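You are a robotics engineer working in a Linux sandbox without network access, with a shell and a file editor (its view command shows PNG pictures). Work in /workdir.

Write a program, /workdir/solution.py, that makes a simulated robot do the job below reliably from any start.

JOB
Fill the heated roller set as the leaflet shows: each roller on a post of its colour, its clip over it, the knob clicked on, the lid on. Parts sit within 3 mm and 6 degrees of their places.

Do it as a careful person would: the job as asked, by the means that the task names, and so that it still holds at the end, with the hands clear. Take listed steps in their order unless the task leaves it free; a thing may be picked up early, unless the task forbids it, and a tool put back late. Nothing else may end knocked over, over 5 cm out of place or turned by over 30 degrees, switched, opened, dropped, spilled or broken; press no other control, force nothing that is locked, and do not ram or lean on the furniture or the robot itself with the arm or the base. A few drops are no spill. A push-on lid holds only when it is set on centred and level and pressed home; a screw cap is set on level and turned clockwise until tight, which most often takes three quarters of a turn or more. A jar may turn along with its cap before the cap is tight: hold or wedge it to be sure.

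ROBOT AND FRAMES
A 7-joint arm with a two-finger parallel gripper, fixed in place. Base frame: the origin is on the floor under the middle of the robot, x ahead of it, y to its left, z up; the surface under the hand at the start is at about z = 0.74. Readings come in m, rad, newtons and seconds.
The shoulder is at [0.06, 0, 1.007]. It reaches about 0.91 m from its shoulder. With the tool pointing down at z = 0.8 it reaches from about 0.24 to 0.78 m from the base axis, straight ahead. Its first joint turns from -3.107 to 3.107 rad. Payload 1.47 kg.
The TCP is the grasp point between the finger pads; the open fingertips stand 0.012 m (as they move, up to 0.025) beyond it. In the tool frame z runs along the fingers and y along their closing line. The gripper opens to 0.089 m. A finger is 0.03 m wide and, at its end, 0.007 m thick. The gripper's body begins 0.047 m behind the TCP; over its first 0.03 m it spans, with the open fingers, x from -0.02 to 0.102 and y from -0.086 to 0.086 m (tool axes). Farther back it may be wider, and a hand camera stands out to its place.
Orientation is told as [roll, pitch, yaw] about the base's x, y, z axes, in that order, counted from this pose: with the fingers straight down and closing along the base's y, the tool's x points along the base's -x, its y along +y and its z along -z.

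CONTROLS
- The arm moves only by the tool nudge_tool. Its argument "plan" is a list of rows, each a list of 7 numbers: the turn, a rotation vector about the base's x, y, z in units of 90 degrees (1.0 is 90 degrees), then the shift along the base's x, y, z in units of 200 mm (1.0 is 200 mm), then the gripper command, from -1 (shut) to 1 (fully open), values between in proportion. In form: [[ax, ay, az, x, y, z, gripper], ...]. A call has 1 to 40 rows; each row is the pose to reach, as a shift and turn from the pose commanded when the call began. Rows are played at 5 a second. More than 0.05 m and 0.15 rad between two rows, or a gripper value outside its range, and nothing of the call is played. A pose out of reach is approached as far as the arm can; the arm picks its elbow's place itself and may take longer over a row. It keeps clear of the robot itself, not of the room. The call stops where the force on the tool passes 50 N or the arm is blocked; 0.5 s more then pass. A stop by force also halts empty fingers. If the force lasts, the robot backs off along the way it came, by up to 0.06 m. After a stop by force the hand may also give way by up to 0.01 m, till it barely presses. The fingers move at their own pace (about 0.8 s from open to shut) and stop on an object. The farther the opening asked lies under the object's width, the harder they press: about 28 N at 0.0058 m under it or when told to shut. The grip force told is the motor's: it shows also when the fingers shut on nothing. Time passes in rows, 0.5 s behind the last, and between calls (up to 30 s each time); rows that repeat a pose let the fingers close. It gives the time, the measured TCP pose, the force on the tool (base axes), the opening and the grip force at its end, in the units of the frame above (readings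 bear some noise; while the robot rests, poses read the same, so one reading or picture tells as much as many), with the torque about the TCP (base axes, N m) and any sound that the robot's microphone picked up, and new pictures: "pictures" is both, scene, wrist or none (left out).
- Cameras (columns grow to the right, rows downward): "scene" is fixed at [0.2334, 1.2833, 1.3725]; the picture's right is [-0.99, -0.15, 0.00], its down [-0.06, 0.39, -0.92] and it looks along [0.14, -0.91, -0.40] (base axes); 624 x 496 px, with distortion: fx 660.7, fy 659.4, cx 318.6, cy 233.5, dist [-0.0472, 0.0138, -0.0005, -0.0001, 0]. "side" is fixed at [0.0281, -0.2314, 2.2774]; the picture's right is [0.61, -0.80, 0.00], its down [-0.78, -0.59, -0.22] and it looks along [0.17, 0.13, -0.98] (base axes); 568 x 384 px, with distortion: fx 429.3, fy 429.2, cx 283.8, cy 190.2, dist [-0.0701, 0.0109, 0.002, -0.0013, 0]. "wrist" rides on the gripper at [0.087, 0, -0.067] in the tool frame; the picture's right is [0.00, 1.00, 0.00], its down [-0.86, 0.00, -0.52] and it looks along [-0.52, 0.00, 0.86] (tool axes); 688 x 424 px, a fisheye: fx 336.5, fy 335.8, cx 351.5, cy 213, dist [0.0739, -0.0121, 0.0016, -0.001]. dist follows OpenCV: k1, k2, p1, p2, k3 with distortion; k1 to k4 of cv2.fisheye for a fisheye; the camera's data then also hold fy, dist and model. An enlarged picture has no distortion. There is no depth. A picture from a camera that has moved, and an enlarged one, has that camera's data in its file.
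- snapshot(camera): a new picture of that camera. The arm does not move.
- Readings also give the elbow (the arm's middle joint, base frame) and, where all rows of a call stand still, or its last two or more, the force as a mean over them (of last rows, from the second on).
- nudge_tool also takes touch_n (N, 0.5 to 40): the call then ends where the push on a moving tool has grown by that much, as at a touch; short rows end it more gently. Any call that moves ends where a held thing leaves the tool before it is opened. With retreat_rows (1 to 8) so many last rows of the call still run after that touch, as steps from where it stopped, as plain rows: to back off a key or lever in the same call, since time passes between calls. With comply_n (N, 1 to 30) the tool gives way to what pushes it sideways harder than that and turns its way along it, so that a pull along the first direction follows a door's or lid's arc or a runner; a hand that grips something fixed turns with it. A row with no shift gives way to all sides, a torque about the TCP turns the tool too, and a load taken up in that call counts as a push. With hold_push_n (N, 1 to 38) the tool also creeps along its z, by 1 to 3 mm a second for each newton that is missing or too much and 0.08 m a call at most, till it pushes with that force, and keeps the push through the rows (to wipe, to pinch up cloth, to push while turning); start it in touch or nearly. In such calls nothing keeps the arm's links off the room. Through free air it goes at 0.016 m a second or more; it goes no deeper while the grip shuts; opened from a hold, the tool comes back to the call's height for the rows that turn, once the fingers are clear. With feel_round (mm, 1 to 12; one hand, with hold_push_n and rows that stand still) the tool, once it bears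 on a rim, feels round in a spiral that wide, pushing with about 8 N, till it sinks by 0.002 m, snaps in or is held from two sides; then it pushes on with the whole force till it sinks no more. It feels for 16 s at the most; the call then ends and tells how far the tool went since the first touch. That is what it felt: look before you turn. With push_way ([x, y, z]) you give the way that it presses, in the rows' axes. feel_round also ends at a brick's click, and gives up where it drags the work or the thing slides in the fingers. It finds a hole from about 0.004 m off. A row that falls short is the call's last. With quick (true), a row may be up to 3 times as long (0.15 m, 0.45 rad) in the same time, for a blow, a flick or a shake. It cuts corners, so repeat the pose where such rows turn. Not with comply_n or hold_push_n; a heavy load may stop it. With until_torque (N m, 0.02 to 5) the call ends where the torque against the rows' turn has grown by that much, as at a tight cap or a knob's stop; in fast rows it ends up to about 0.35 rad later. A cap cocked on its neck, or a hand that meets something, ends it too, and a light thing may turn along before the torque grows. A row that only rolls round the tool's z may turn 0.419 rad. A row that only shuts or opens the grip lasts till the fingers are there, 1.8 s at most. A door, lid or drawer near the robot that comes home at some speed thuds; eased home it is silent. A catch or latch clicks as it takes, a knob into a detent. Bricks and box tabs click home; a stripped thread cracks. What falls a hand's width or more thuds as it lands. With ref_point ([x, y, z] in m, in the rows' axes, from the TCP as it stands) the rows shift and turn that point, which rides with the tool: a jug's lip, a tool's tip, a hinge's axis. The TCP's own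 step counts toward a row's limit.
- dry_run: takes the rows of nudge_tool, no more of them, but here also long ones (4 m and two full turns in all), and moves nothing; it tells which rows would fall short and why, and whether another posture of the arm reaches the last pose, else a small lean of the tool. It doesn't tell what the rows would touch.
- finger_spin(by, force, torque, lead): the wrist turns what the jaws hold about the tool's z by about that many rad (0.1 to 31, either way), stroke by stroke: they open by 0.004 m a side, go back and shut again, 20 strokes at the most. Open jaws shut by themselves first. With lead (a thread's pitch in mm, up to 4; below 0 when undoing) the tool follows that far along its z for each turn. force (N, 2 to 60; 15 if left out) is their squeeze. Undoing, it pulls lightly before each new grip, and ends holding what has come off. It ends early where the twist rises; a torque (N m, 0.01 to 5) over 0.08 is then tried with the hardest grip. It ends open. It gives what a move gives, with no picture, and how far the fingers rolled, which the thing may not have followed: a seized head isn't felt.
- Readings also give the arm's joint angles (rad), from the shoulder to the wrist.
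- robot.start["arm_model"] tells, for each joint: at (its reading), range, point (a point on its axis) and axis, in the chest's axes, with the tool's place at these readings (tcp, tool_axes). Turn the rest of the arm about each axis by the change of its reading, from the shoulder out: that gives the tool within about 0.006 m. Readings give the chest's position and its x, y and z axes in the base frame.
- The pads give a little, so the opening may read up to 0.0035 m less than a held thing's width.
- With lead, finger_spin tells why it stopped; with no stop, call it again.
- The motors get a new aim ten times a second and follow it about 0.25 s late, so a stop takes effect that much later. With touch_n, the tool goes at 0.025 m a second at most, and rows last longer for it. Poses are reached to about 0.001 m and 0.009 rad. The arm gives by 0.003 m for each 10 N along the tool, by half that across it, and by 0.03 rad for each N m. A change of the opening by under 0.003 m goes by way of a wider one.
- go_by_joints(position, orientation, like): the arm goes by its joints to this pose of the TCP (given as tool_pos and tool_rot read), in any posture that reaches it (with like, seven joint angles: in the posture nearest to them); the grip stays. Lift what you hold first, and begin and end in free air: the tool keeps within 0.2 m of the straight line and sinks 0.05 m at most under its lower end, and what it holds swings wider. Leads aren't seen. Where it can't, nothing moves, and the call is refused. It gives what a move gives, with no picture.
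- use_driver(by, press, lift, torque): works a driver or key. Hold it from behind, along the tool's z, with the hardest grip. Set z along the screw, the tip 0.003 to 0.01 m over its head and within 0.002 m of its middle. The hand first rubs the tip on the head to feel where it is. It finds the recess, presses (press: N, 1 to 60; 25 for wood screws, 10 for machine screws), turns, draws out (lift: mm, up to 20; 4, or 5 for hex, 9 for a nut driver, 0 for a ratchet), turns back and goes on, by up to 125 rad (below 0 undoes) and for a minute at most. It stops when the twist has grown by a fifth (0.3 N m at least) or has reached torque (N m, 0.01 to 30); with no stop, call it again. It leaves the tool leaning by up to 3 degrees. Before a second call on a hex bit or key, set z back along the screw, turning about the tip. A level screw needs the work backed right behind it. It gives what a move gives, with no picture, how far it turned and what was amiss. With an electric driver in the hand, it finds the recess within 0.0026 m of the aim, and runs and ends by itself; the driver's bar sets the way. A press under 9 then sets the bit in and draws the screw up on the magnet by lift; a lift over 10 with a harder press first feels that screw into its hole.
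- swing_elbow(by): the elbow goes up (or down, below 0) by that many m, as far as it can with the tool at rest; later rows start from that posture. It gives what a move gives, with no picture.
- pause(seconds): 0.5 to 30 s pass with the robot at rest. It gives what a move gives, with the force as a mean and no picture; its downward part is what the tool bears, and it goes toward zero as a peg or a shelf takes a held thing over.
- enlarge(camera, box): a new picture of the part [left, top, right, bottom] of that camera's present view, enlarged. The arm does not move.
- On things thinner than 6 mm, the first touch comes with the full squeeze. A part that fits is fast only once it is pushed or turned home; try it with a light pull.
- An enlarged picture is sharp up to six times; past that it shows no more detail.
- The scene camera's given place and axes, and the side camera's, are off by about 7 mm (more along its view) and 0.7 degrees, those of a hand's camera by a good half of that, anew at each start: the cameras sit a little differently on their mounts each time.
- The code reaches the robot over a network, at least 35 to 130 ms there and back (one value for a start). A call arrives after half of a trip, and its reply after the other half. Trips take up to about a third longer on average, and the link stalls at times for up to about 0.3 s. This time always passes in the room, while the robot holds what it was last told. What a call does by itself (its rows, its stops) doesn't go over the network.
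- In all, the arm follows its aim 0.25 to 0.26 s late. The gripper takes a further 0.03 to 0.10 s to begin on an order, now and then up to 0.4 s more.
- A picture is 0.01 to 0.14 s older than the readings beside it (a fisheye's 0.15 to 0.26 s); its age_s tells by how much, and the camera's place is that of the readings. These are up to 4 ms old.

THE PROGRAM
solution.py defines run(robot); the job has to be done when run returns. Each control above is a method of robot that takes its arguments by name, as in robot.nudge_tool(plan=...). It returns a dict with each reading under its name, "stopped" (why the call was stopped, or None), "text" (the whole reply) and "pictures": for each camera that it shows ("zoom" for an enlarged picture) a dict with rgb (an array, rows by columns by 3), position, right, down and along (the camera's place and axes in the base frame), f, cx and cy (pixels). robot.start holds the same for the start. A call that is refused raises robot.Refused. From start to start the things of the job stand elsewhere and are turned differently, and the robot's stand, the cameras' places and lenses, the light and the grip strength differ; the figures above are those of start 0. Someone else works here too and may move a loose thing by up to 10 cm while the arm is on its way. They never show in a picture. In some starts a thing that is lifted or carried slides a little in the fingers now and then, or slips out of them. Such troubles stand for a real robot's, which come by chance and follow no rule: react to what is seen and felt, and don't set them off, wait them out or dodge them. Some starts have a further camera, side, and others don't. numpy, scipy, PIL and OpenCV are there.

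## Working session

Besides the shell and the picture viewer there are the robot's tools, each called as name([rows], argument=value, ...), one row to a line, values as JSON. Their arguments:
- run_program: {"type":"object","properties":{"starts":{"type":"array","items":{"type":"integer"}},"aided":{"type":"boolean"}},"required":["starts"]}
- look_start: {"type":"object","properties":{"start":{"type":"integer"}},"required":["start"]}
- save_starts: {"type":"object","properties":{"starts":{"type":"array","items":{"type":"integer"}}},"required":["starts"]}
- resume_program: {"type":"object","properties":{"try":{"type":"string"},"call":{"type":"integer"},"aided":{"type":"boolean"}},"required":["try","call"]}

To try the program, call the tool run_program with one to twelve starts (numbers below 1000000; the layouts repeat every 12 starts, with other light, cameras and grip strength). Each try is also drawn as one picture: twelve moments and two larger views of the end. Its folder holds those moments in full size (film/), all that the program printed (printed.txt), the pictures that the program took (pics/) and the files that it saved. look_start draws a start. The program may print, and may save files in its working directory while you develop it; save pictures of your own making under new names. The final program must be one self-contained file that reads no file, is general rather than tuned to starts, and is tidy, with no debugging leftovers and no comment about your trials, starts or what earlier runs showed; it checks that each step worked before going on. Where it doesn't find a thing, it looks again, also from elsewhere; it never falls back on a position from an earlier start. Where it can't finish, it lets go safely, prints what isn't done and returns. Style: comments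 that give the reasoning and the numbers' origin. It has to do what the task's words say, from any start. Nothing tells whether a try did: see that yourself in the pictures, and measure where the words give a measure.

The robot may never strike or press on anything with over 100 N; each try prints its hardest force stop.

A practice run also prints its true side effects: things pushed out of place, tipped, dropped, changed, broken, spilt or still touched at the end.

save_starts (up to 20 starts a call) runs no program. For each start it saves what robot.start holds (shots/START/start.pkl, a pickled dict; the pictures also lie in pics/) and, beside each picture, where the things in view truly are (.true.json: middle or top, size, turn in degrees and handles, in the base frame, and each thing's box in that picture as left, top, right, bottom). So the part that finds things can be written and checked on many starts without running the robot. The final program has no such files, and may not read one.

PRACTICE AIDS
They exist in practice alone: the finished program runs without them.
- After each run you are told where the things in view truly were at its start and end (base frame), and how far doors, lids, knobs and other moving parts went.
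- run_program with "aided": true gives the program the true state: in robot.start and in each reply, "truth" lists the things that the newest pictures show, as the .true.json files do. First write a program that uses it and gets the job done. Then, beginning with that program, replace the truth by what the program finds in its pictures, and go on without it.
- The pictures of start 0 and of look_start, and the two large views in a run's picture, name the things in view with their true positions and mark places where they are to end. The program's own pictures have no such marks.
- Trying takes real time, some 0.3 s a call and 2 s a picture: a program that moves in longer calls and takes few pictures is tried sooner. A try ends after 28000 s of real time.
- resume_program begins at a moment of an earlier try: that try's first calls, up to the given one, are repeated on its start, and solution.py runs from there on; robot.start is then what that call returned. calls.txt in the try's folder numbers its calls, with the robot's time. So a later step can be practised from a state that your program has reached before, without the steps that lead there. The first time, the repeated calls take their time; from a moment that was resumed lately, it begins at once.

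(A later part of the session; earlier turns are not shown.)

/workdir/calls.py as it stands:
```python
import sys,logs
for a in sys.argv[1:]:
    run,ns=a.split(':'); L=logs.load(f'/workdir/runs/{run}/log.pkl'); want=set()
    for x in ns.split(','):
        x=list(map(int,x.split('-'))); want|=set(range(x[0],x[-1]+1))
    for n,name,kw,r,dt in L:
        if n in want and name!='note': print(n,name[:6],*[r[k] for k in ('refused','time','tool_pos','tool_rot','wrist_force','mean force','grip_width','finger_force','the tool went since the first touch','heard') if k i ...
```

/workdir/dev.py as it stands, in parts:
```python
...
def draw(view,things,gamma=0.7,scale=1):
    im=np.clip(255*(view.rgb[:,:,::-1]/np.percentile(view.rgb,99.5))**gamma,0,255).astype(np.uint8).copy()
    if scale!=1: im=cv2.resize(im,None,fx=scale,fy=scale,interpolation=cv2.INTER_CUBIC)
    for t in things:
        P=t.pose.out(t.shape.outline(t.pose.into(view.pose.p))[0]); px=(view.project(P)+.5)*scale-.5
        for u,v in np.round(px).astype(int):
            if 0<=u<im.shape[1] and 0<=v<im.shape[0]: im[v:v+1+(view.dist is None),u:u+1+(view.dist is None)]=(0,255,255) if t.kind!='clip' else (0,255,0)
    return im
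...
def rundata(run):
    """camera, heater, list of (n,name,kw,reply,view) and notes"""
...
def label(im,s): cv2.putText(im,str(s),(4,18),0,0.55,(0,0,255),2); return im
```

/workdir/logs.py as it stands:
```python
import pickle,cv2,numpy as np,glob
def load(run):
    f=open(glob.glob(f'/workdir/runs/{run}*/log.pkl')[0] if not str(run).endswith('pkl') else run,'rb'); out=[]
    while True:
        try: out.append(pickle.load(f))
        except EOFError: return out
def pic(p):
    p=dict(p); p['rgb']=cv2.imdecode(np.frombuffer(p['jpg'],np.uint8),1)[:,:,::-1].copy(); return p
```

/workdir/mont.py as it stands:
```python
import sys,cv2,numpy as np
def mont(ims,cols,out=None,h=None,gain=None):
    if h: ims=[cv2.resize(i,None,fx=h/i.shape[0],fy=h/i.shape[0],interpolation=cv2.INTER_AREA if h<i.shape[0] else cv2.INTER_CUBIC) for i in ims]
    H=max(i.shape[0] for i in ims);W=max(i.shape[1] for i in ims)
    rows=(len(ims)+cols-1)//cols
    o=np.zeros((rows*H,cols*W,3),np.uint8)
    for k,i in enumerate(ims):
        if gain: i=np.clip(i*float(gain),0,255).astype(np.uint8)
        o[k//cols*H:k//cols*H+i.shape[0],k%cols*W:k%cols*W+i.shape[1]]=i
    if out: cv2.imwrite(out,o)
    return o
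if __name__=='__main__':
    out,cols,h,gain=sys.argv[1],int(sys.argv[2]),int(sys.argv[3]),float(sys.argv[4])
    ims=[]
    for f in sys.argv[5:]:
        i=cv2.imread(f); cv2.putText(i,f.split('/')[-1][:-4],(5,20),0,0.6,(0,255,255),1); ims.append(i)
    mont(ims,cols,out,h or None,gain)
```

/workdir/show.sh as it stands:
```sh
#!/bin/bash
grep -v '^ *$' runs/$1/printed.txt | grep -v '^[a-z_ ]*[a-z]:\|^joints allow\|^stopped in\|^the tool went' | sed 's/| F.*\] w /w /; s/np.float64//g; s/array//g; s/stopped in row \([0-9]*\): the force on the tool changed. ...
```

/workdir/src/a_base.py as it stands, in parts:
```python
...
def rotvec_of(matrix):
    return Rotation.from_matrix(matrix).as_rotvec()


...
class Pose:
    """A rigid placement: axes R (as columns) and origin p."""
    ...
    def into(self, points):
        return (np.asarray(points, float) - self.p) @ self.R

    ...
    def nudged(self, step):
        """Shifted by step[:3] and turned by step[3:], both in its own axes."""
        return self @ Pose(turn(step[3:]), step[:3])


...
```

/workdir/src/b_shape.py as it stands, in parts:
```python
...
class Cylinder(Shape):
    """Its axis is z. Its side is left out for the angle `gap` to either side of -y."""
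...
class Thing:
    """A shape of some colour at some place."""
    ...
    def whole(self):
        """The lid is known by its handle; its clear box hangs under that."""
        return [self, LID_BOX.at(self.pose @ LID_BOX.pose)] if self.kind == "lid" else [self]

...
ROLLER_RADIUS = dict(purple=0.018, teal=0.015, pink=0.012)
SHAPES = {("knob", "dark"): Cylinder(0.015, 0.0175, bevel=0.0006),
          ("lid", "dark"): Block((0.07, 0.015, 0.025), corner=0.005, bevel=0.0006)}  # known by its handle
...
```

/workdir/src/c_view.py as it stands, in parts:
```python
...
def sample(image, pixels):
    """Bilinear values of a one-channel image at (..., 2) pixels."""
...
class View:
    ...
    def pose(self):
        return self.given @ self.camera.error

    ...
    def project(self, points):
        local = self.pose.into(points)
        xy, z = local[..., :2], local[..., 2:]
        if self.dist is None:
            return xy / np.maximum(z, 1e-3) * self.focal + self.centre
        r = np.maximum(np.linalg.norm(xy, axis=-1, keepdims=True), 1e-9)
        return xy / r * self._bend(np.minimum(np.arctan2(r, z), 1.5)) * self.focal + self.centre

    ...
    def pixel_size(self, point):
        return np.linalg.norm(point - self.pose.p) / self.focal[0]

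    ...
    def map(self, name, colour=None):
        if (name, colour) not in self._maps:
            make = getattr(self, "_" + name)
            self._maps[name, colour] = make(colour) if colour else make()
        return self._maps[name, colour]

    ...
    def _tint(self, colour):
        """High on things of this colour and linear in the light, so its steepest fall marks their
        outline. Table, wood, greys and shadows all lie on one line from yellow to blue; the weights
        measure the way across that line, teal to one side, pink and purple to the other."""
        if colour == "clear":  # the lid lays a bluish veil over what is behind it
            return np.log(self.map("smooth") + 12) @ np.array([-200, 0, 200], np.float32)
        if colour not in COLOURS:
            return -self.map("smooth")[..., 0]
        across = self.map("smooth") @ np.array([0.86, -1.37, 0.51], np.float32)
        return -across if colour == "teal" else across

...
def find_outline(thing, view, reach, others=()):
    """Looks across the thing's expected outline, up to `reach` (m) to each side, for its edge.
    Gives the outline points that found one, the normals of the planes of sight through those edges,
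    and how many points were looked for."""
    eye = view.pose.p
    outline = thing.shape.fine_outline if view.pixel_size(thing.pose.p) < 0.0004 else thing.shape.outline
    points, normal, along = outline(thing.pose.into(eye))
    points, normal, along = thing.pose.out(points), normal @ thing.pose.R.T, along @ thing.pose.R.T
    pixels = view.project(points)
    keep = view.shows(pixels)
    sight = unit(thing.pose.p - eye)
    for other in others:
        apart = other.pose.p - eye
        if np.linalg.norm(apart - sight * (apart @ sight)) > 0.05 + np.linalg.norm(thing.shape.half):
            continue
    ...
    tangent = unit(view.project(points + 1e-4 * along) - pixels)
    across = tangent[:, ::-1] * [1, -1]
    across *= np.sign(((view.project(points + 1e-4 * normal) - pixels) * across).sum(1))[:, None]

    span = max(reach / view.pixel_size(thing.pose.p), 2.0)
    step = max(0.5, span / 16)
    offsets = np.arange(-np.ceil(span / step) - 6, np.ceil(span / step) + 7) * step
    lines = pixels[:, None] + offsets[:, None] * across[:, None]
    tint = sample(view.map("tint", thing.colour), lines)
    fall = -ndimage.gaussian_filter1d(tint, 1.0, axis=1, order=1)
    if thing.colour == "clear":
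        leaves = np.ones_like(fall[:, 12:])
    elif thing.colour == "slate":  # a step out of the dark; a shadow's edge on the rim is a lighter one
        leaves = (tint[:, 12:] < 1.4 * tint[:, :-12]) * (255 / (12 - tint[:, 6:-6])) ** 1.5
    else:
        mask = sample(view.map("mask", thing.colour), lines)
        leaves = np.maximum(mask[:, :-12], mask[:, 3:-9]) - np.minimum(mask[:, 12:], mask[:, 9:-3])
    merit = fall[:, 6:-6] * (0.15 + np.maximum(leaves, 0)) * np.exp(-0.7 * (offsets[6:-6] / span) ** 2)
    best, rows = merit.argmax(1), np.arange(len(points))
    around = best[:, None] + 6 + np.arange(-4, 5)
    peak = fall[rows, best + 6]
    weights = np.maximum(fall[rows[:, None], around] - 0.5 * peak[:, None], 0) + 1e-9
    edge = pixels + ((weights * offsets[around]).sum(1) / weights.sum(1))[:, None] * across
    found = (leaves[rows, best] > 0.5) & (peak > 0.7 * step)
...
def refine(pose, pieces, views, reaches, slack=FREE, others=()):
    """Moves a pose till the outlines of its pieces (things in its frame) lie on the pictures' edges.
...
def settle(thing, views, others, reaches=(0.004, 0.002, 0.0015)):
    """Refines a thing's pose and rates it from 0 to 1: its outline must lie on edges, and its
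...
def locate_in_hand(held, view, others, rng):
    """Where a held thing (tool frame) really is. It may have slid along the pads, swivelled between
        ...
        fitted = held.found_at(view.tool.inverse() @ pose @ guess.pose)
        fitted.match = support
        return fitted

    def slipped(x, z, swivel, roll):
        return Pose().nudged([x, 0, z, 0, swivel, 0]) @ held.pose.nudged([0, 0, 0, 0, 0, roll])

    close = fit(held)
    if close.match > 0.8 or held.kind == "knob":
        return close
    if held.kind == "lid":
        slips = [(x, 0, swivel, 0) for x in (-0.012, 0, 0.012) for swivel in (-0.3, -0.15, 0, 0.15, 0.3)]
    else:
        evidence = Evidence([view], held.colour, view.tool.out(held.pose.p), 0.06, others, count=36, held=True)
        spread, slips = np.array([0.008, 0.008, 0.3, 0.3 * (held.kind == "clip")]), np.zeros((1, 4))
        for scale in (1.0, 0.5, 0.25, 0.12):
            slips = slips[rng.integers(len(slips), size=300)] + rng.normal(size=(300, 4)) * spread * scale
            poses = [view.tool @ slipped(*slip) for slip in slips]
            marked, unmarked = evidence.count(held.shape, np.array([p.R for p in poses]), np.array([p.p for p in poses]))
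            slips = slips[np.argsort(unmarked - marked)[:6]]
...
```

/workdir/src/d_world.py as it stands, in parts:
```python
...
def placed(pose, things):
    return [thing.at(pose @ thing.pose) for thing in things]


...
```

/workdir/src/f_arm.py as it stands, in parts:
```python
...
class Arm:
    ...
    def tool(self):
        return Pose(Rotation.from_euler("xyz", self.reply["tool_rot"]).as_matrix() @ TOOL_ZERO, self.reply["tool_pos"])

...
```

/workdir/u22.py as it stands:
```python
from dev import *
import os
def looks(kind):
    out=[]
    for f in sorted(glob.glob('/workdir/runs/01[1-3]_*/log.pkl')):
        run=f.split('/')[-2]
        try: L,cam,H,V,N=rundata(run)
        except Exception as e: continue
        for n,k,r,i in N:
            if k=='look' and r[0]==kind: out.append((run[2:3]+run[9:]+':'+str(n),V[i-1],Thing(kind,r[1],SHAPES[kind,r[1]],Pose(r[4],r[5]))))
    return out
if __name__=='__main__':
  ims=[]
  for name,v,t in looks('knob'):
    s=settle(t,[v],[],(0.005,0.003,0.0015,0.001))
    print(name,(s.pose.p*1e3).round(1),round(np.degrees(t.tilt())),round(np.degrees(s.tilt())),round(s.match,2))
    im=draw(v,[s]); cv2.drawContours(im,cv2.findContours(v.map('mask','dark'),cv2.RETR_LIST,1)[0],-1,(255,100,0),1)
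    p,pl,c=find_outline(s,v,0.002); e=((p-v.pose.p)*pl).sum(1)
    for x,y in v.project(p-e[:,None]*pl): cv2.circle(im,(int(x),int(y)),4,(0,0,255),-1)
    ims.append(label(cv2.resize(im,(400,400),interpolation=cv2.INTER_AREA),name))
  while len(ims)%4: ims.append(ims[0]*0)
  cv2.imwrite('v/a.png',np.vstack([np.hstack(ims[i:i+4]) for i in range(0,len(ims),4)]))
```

View /workdir/v/a.png

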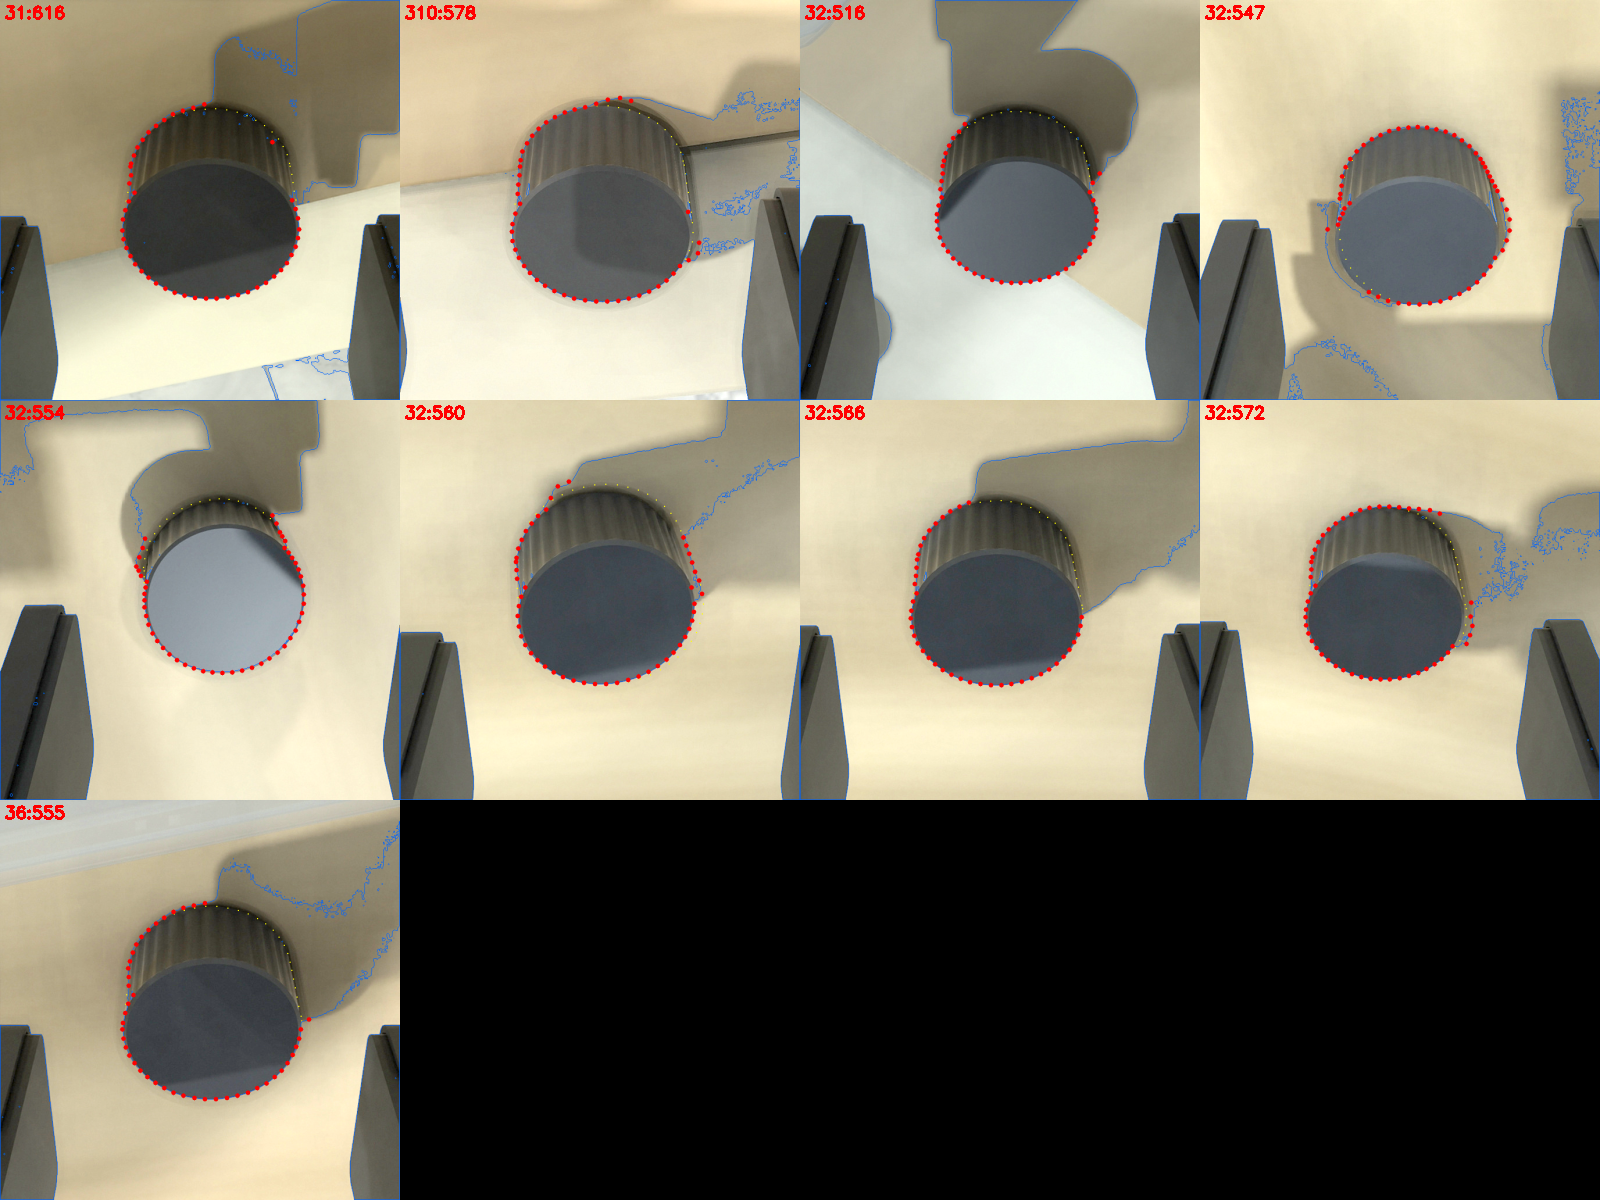

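```bash
cd /workdir && export OMP_NUM_THREADS=1 OPENBLAS_NUM_THREADS=1 && python - <<'EOF'
p='/workdir/src/c_view.py'; s=open(p).read()
s=s.replace('''    outline = thing.shape.fine_outline if view.pixel_size(thing.pose.p) < 0.0004 else thing.shape.outline
''','''    fine = view.pixel_size(thing.pose.p) < 0.0004
    colour = "sheen" if fine and thing.kind == "knob" else thing.colour
    outline = thing.shape.fine_outline if fine else thing.shape.outline
''')
s=s.replace('''    tint = sample(view.map("tint", thing.colour), lines)''','''    tint = sample(view.map("tint", colour), lines)''')
s=s.replace('''    if thing.colour == "clear":
        leaves''','''    if colour == "clear":
        leaves''')
s=s.replace('''    elif thing.colour == "slate":  # a step out of the dark; a shadow's edge on the rim is a lighter one''','''    elif colour in ("slate", "sheen"):  # a step out of the dark: the edge of a shadow beside it is lighter''')
s=s.replace('''        mask = sample(view.map("mask", thing.colour), lines)''','''        mask = sample(view.map("mask", colour), lines)''')
s=s.replace('''        if colour not in COLOURS:
            return -self.map("smooth")[..., 0]
''','''        if colour not in COLOURS:  # from close by, a bluish sheen tells the knob from its shadow
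            return self.map("smooth") @ np.array([-1.6, 0, 1] if colour == "sheen" else [-1, 0, 0], np.float32)
''')
open(p,'w').write(s)
EOF
python u22.py
```

```text
31:616 [568.6 -61.2 758.3] 0 0 0.87
310:578 [ 290.3 -390.   758.4] 27 30 0.74
32:516 [ 404.4 -238.1  758.1] 0 0 0.9
32:547 [475.4 235.2 757.5] 0 0 0.88
32:554 [474.9 234.1 757.9] 16 6 0.81
32:560 [475.8 234.4 757.8] 7 0 0.87
32:566 [475.7 234.5 757.9] 0 0 0.88
32:572 [475.8 234.8 757.7] 0 0 0.9
36:555 [645.8  85.  758.2] 0 0 0.87
```

View /workdir/v/a.png

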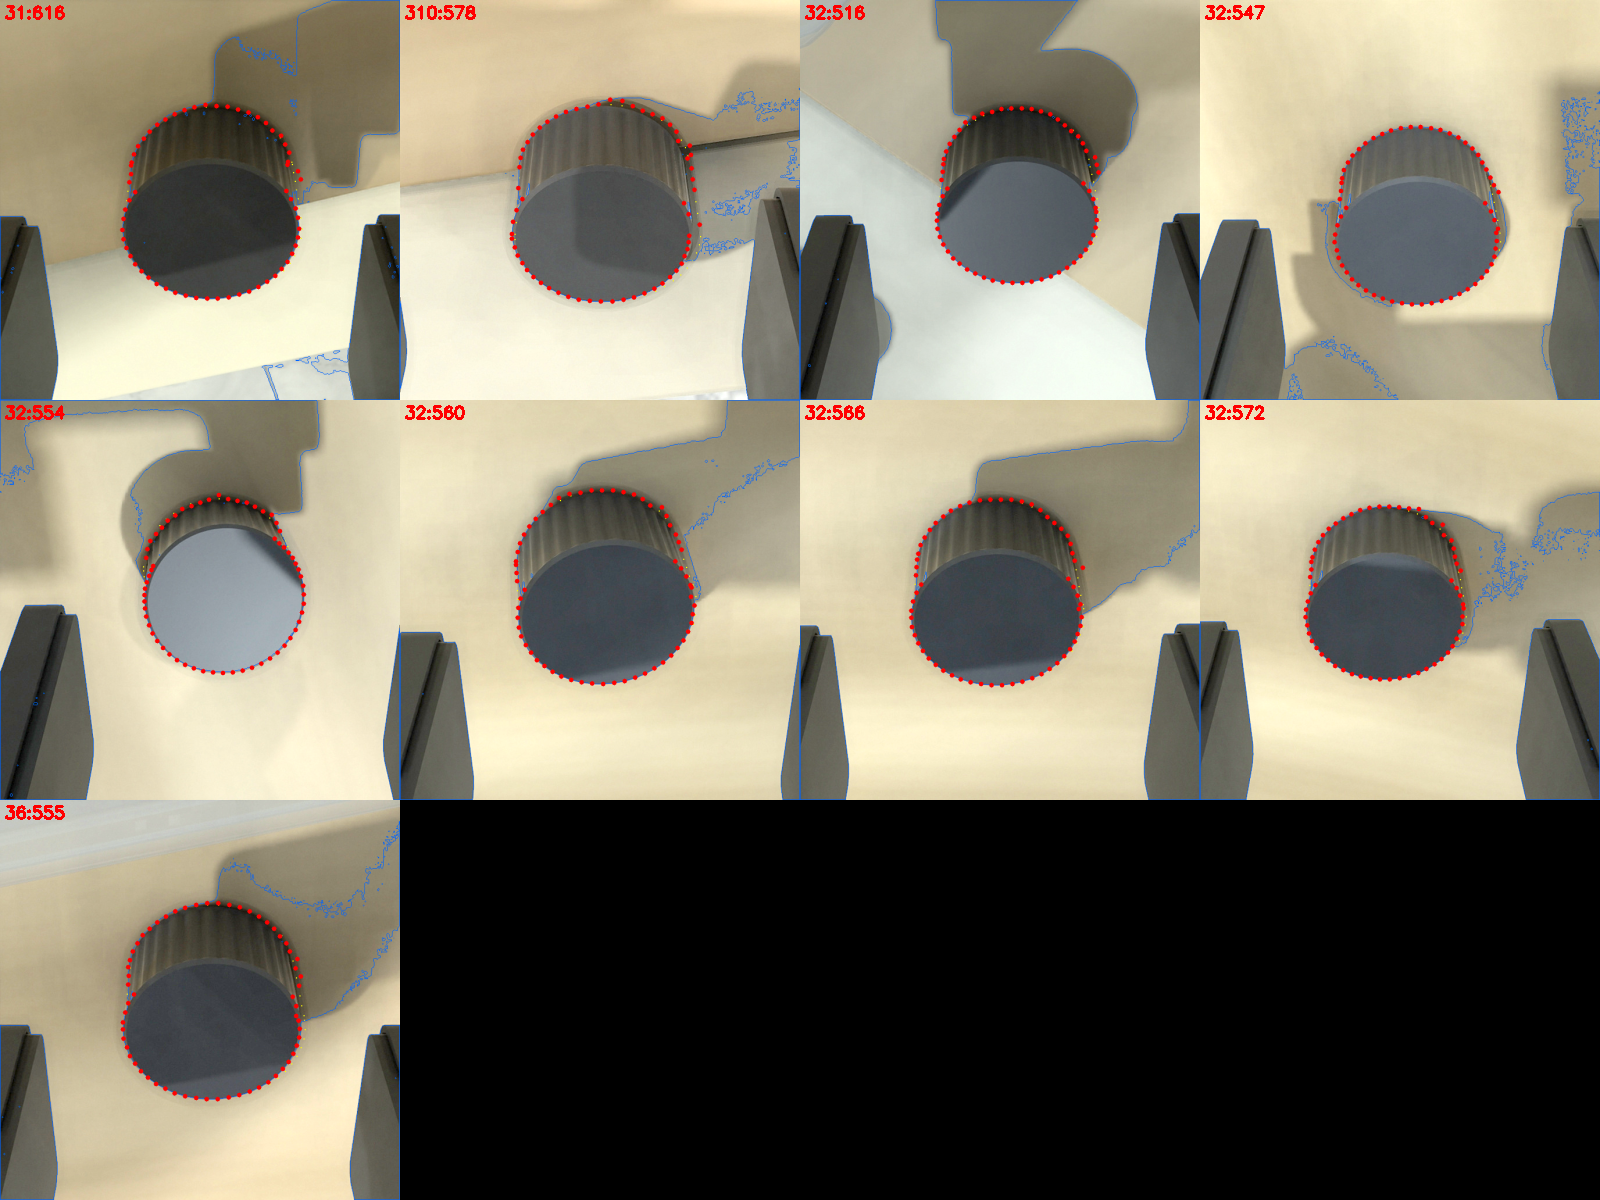

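```bash
cd /workdir && export OMP_NUM_THREADS=1 OPENBLAS_NUM_THREADS=1 && cat > u23.py <<'EOF'
from u22 import *
LK=looks('knob')
for Ln in (0.0175,0.018,0.0185):
    sh=Cylinder(0.015,Ln,bevel=0.0006); z=[]
    for name,v,t in LK:
        t.shape=sh; s=settle(t,[v],[],(0.005,0.003,0.0015,0.001)); z.append((s.pose.p[2]-Ln/2)*1e3-748)
    print(Ln,np.array(z))
ims=[]; rng=np.random.default_rng(0)
for f in sorted(glob.glob('/workdir/runs/013_*/log.pkl')):
    run=f.split('/')[-2]; L,cam,H,V,N=rundata(run)
    for n,k,r,i in N:
        if k=='held' and r[0]=='knob':
            v=V[i-1]; t=Thing('knob','dark',Cylinder(0.015,0.018,bevel=0.0006),Pose(r[4],r[5])); H=Pose(r[6],r[7])
            s=locate_in_hand(t,v,placed(H,[SEATS[j] for j in r[8]]),rng); print(run,n,t.pose.p*1e3,(s.pose.p-t.pose.p)*1e3,np.degrees(rotvec_of(s.pose.R@t.pose.R.T)),round(s.match,2))
            s=s.at(v.tool@s.pose); im=draw(v,[s]); p,pl,c=find_outline(s,v,0.002); e=((p-v.pose.p)*pl).sum(1)
            for x,y in v.project(p-e[:,None]*pl): cv2.circle(im,(int(x),int(y)),4,(0,0,255),-1)
            ims.append(label(cv2.resize(im,(400,400),interpolation=cv2.INTER_AREA),run[9:]+':'+str(n)))
while len(ims)%4: ims.append(ims[0]*0)
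cv2.imwrite('v/a.png',np.vstack([np.hstack(ims[i:i+4]) for i in range(0,len(ims),4)]))
EOF
python u23.py
```

```text
0.0175 [1.58 1.7  1.4  0.75 1.14 1.05 1.2  1.   1.49]
0.018 [ 0.57  1.23  0.27 -0.46 -0.22  1.02 -0.07 -0.22  0.03]
0.0185 [-0.8  -0.05 -1.13 -1.56 -0.83 -1.39 -1.27 -1.26 -1.34]
013_start1 623 [ 0.55  0.   20.74] [-0.59  0.06  0.02] [-0.    0.05  0.  ] 1.0
013_start10 585 [-1.04  0.   23.62] [-1.08 -0.07 -0.2 ] [ 0.   -0.29 -0.  ] 1.0
013_start2 523 [-0.18  0.   22.23] [ 0.41  0.15 -0.14] [-0.    0.07 -0.  ] 0.84
013_start2 532 [ 0.29  0.14 22.27] [-0.02 -0.02 -0.  ] [ 0.   -0.01  0.  ] 0.16
013_start2 540 [ 0.29  0.14 22.27] [-0.22 -0.   -0.24] [ 0.   -0.08 -0.  ] 0.03
013_start2 585 [-1.01  0.   22.44] [0.27 0.13 0.23] [-0.    0.07  0.  ] 0.77
013_start6 562 [-0.05  0.   22.9 ] [-0.91  0.05 -0.78] [-0.   -0.19  0.  ] 0.81
```

View /workdir/v/a.png

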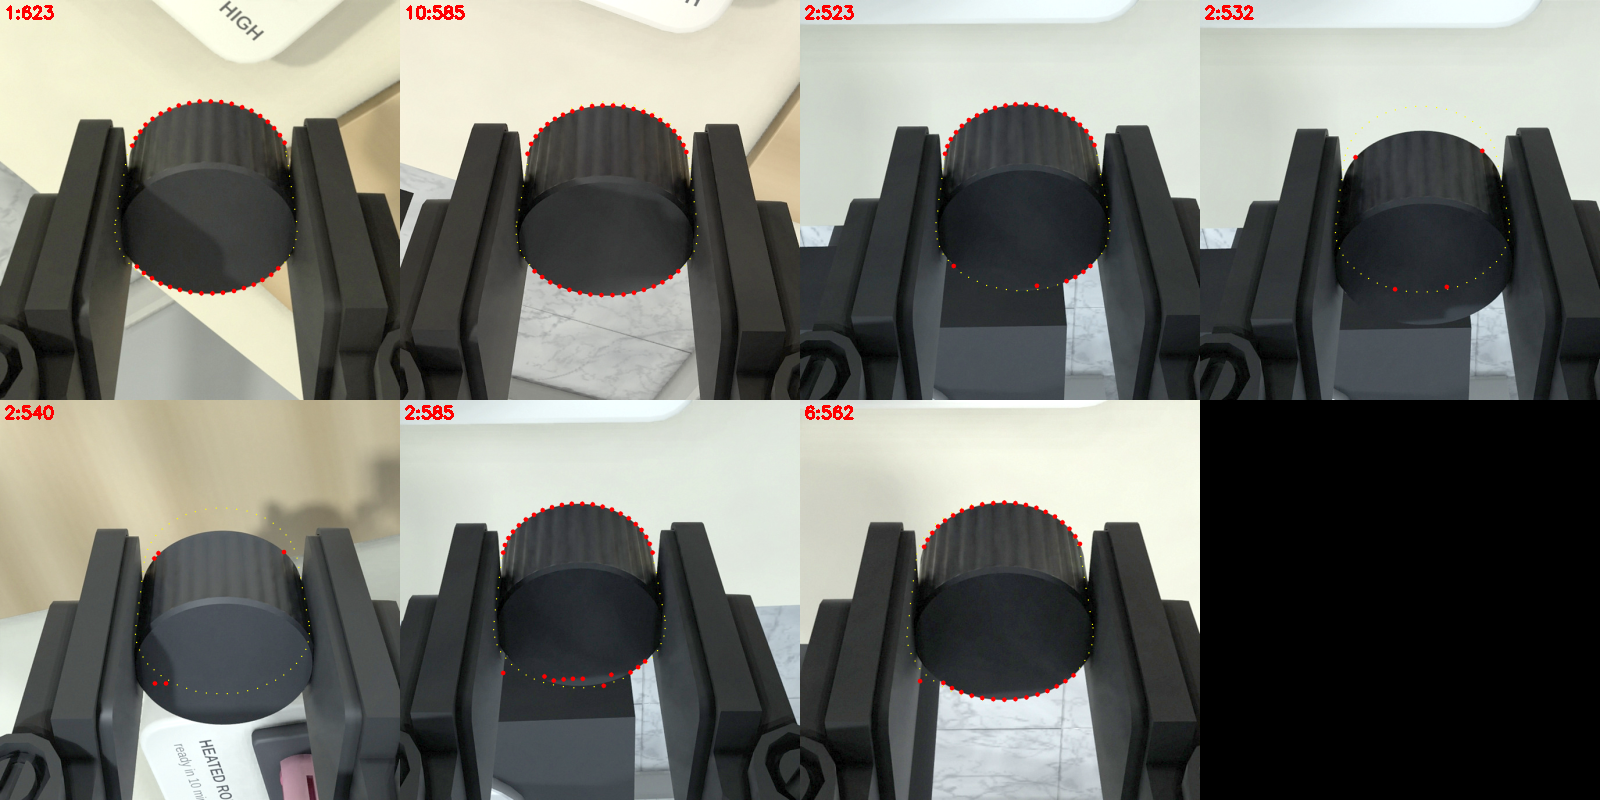

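```bash
cd /workdir && export OMP_NUM_THREADS=1 OPENBLAS_NUM_THREADS=1 && python - <<'EOF'
p='/workdir/src/b_shape.py'; s=open(p).read()
s=s.replace('Cylinder(0.015, 0.0175, bevel','Cylinder(0.015, 0.018, bevel'); open(p,'w').write(s)
p='/workdir/src/c_view.py'; s=open(p).read()
s=s.replace('''    if close.match > 0.8 or held.kind == "knob":
        return close
    if held.kind == "lid":
''','''    if close.match > 0.8:
        return close
    if held.kind == "knob":
        slips = [(0, z, 0, 0) for z in (-0.007, -0.0035, 0.0035, 0.007)]
    elif held.kind == "lid":
''')
open(p,'w').write(s)
EOF
python u23.py | tail -7; for r in 013_start1 013_start2 013_start6; do echo == $r; ./show.sh $r 130 | awk '/PICK lid/{p=1} p' | grep -v "via\|heater\|ring\|inspected.*True" | head -50; done
```

```text
013_start1 623 [ 0.55  0.   20.74] [-0.59  0.06  0.02] [-0.    0.05  0.  ] 1.0
013_start10 585 [-1.04  0.   23.62] [-1.08 -0.07 -0.2 ] [ 0.   -0.29 -0.  ] 1.0
013_start2 523 [-0.18  0.   22.23] [ 0.41  0.15 -0.14] [-0.    0.07 -0.  ] 0.84
013_start2 532 [ 0.29  0.14 22.27] [-0.21  0.06 -7.16] [-0.   -0.12 -0.  ] 0.82
013_start2 540 [ 0.29  0.14 22.27] [-0.69  0.09 -6.42] [-0.   0.1 -0. ] 1.0
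013_start2 585 [-1.01  0.   22.44] [0.27 0.13 0.23] [-0.    0.07  0.  ] 0.77
013_start6 562 [-0.05  0.   22.9 ] [-0.91  0.05 -0.78] [-0.   -0.19  0.  ] 0.81
== 013_start1
665 1052.2 PICK lid [0.697 0.125 0.839] tilt 0 hand 0 cost 0.45 0.031 w 0.0885 
670 1059.2 look [ 0.1 -0.5  0.8] [0.1 0.  0. ] 0.82 w 0.0313 
671 1061.4 down [ 0.  -0.8  0.6] w 0.0313 
672 1062.9 shut [-0.1 -0.8  0.3] 0.015 w 0.016 
673 1064.9 DROPPED [0.697 0.123 0.998] snap w 0.0002 stopped in row 5: the held thing left the tool; the commanded pose is now the
674 1066.1 SEARCH [0.6967 0.1234 0.9976] w 0.02 
   saw lid [0.6988 0.1227 0.8386] 0 0.63 1
723 1117.0 PICK lid [0.699 0.123 0.839] tilt 0 hand 0 cost 0.47 0.031 w 0.0888 
728 1124.5 look [-0.5  0.3  0.5] [-0.3 -0.1  0.1] 0.78 w 0.0314 
729 1126.8 down [-0.5  0.4 -0.5] w 0.0314 
730 1128.0 shut [-0.5  0.6 -0.2] 0.015 w 0.0159 
731 1130.3 DROPPED [0.698 0.123 0.996] snap w 0.0001 stopped in row 5: the held thing left the tool; the commanded pose is now the
732 1132.2 SEARCH [0.6985 0.1231 0.9955] w 0.0201 
   saw lid [0.6892 0.1093 0.8393] 0 0.59 1
782 1181.8 PICK lid [0.689 0.109 0.839] tilt 0 hand 0 cost 0.46 0.031 w 0.089 
787 1189.1 look [-0.3  0.2 -0.6] [-0.1 -0.1  0. ] 0.76 w 0.0307 
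788 1191.4 down [-0.8  0.   0.3] w 0.0307 
789 1192.6 shut [-0.7  0.1  0.3] 0.015 w 0.0158 
790 1194.4 landing ((0.03), (0.0), ([0.447, 0.323, 0.871])) w 0.0158 
793 1197.6 in hand [ 1.   0.3 -1.2] [-0.  0.  0.] 0.8 w 0.0158 
794 1203.8 lowered [ 0.4 -0.4  0.7]  w 0.0158 TOUCH
795 1219.9 felt [-0.2 -2.2  0.1]  w 0.0158 stopped in row 6: it sank and bears again, or is held from two sides; the commanded pos
805 1232.2 lid seen [ 0.7 -0.8  1.2] [ 0.5 -0.2 -0.1] 0.13 w 0.0888 
813 1241.0 inspected purple clip -0.06 False w 0.0888 
821 1248.8 inspected purple clip 0.0 False w 0.0888 
831 1259.3 HEATER AGAIN 0.19698040187358856 [0.44036553 0.31500631 0.78804041] w 0.0888 
837 1267.2 HEATER AGAIN 0.17969153821468353 [0.44102783 0.31419054 0.78804043] w 0.0888 
837 1267.2 inspected purple clip 0.06 False w 0.0888 
843 1275.4 HEATER AGAIN 0.17650853097438812 [0.44381714 0.31437262 0.78804045] w 0.0888 
849 1283.6 HEATER AGAIN 0.1962558776140213 [0.44089621 0.31424917 0.78804047] w 0.0888 
849 1283.6 inspected teal clip -0.06 False w 0.0888 
857 1293.3 inspected teal clip 0.0 False w 0.0888 
861 1296.5 STRAIGHTEN 1.6786740188189355 w 0.0888 
872 1311.2 HEATER AGAIN 0.4663107991218567 [0.44334518 0.31777436 0.78804049] w 0.0888 
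876 1316.2 STRAIGHTEN 1.7573127948972627 w 0.0888 
887 1330.4 HEATER AGAIN 0.28338825702667236 [0.4447872  0.31598761 0.7880405 ] w 0.0885 
893 1338.7 HEATER AGAIN 0.27755439281463623 [0.44508616 0.31501128 0.78804052] w 0.0885 
893 1338.7 inspected teal clip 0.06 False w 0.0885 
897 1343.8 STRAIGHTEN 1.0572706186453598 w 0.0885 
901 1350.9 down [-0.   0.2 43.6] w 0.0451 TOUCH
912 1362.2 inspected pink clip -0.06 False w 0.0887 
941 1396.4 inspected purple clip 0.06 False w 0.0887 
941 1396.4 SEARCH None w 0.0887 
982 1441.8 SEARCH None w 0.0887 
1022 1488.6 SEARCH None w 0.0887 
Stopped: a purple clip wasn't found
Not done: purple clip (1), teal clip (3), pink clip (1), lid (1)
real 1606.8238153457642                                                                                                           
== 013_start2
628 1019.5 PICK lid [ 0.532 -0.365  0.838] tilt 0 hand 0 cost 0.45 0.031 w 0.0882 
633 1026.5 look [0.1 0.7 1.1] [-0.4 -0.1 -0.1] 0.77 w 0.0307 
634 1028.5 down [ 0.3  0.4 -0.6] w 0.0307 
635 1029.7 shut [ 0.3  0.5 -0.1] 0.015 w 0.0159 
636 1031.4 landing ((0.03), (0.0), ([ 0.511, -0.05 ,  0.871])) w 0.0159 
639 1035.1 in hand [ 1.2  0.2 -0.5] [ 0.   0.1 -0.1] 0.86 w 0.0159 
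640 1040.2 lowered [ 1.4 -0.4  1.3]  w 0.0159 
641 1057.0 felt [0.3 1.5 0.2]  w 0.0159 
651 1069.6 lid seen [-1.8  0.1  1.5] [-0.1  0.2 -1.2] 0.15 w 0.089 
All done.
real 1219.0493602752686                                                                                                           
== 013_start6
604 927.0 PICK lid [0.791 0.161 0.839] tilt 0 hand 30 cost 1.96 0.031 w 0.0887 
609 933.2 look [1.6 0.8 0.3] [-0.8  0.5 -0.2] 0.89 w 0.0308 
610 935.2 down [ 0.7  0.7 -1.1] w 0.0308 
611 936.2 shut [ 0.8  0.7 -0.8] 0.015 w 0.0158 
612 937.8 landing ((0.32), (0.0), ([0.546, 0.41 , 0.871])) w 0.0158 
615 941.8 in hand [-1.1  0.7 -1.6] [-0.   0.  -0.1] 0.88 w 0.0158 
616 947.2 lowered [-1.5  0.8  1. ]  w 0.0158 TOUCH
617 964.3 felt [ 0.3 -0.2  0.2]  w 0.0158 
627 978.1 lid seen [-0.5  0.   1.2] [-0.2 -0.6  0.3] 0.63 w 0.0885 
All done.
real 978.0452823638916                                                                                                            
```

```bash
cd /workdir && export OMP_NUM_THREADS=1 OPENBLAS_NUM_THREADS=1 && python calls.py 013_start1:672-673,730-731,789-795 013_start2:635-637| cut -c1-200; cat > u24.py <<'EOF'
from dev import *
ims=[]
for run,n1 in (('013_start1',805),('013_start2',651),('013_start6',627)):
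    L,cam,H,V,N=rundata(run); H=[Pose(r[6],r[7]) for n,k,r,i in N if k=='held' and n<n1][-1]
    vs=[v for v in V if v.n<=n1][-2:]; lid=SEATS[19].at(H@SEATS[19].pose)
    for d in ([0]*6,[0.006,0,0.008,0,0,0],[0,-0.005,0.004,0.05,0,0],[0.03,0.02,0,0,0,0]):
        P,s=refine(lid.pose.nudged(d),lid.at(Pose()).whole(),vs,(0.008,0.004,0.002,0.0015))
        print(run,lid.pose.into(P.p)*1e3,np.degrees(rotvec_of(lid.pose.R.T@P.R)),round(s,2))
        if not any(d): P0=P
    before=[v for v in V if v.n<n1-25 and v.dist is None and np.linalg.norm((v.pose.p-H.p)[:2])<0.09 and v.pixel_size(H.p)>0.00025][-4:]
    print('  absent',[round(refine(lid.pose,lid.at(Pose()).whole(),[v],(0.008,0.004,0.002,0.0015))[1],2) for v in before])
    for v in vs:
        im=draw(v,lid.at(P0).whole()+[DECK.at(H@DECK.pose)])
        for t in lid.at(P0).whole():
            p,pl,c=find_outline(t,v,0.0015); e=((p-v.pose.p)*pl).sum(1)
            for x,y in v.project(p-e[:,None]*pl): cv2.circle(im,(int(x),int(y)),2,(0,0,255),-1)
        ims.append(cv2.resize(im,(520,520),interpolation=cv2.INTER_AREA))
cv2.imwrite('v/a.png',np.vstack([np.hstack(ims[0::2]),np.hstack(ims[1::2])]))
EOF
python u24.py
```

```text
672 nudge_ 1062.9 [0.6966, 0.1232, 0.8581] [-0.002, 0.002, -0.789] [0.2, -0.5, -1.0] [-0.05, -0.09, 0.0] 0.016 27.9 
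673 nudge_ 1064.9 [0.6967, 0.1234, 0.9976] [0.003, -0.002, -0.789] [0.5, 0.1, 0.3] 0.0002 21.9 in row 5: the held thing left the tool; th
730 nudge_ 1128.0 [0.6979, 0.1237, 0.8573] [-0.004, 0.006, 2.323] [-1.0, 0.0, 0.5] [0.34, 0.39, 0.27] 0.0159 27.5 
731 nudge_ 1130.3 [0.6985, 0.1231, 0.9955] [-0.004, 0.006, 2.321] [-0.7, -1.0, -0.1] 0.0001 21.6 in row 5: the held thing left the tool; th
789 nudge_ 1192.6 [0.6882, 0.1097, 0.8574] [0.004, -0.001, 2.344] [0.0, 0.5, -0.7] [0.18, 0.28, -0.04] 0.0158 28.1 
790 nudge_ 1194.4 [0.6889, 0.1095, 0.9948] [0.004, -0.001, 2.346] [0.3, 0.6, -0.7] 0.0158 28.1 
791 go_by_ 1196.1 [0.4451, 0.3233, 0.9942] [0.0, -0.003, 2.465] [-0.7, 0.3, -2.6] 0.0158 27.5 
792 pause 1197.6 [0.4461, 0.3233, 0.9949] [0.0, -0.002, 2.471] [-0.8, 0.3, -3.0] [-0.11, 0.1, -2.49] 0.0158 27.6 
793 snapsh 
794 nudge_ 1203.8 [0.4461, 0.3239, 0.8892] [0.002, 0.0, 2.47] [-0.9, 0.1, -0.7] 0.0158 28.0 in row 4: the force on the tool changed by
795 nudge_ 1219.9 [0.4455, 0.3221, 0.8886] [-0.003, -0.025, 2.47] [0.2, 1.3, -1.4] [-0.04, 0.1, 5.81] 0.0158 28.0 [-0.0006, -0.0018, -0.0006] in row 6: it sank and bears again, or is h
635 nudge_ 1029.7 [0.5327, -0.3636, 0.8578] [0.0, 0.002, 1.562] [0.3, -0.5, -0.7] [0.09, -0.22, 0.09] 0.0159 28.3 
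636 nudge_ 1031.4 [0.534, -0.3649, 0.9957] [0.0, 0.002, 1.562] [0.4, 0.0, -2.3] 0.0159 27.3 
637 go_by_ 1033.7 [0.5106, -0.0511, 0.9948] [-0.003, 0.002, 1.532] [1.1, 0.6, -2.8] 0.0159 27.5 
013_start1 [ 0.48 -0.6   0.99] [ 0.38 -0.23 -0.11] 0.7
013_start1 [ 0.46 -0.62  1.56] [ 0.48 -0.49 -0.1 ] 0.71
013_start1 [ 0.5  -0.64  1.  ] [ 0.4  -0.22 -0.11] 0.7
013_start1 [29.39 19.53 -0.41] [ 0.36 -0.35  0.08] 0.21
  absent [np.float64(0.32), np.float64(0.33), np.float64(0.4), np.float64(0.36)]
013_start2 [-1.74  0.07  1.31] [-0.18  0.04 -1.17] 0.76
013_start2 [ 0.82 -0.1   4.83] [ 0.76 -2.25 -0.63] 0.37
013_start2 [-1.74  0.06  1.31] [-0.15  0.04 -1.16] 0.76
013_start2 [29.21 19.98 -0.25] [-0.68 -0.7   1.14] 0.25
  absent [np.float64(0.28), np.float64(0.41), np.float64(0.37), np.float64(0.29)]
013_start6 [-0.33  0.08  1.09] [ 0.25 -0.28  0.32] 0.67
013_start6 [6.62 0.01 1.17] [ 0.37 -0.48  0.31] 0.45
013_start6 [-0.32 -0.    1.1 ] [ 0.34 -0.28  0.35] 0.67
013_start6 [31.92 20.54  0.65] [-1.14  1.33 -0.17] 0.21
  absent [np.float64(0.25), np.float64(0.31), np.float64(0.44), np.float64(0.28)]
```

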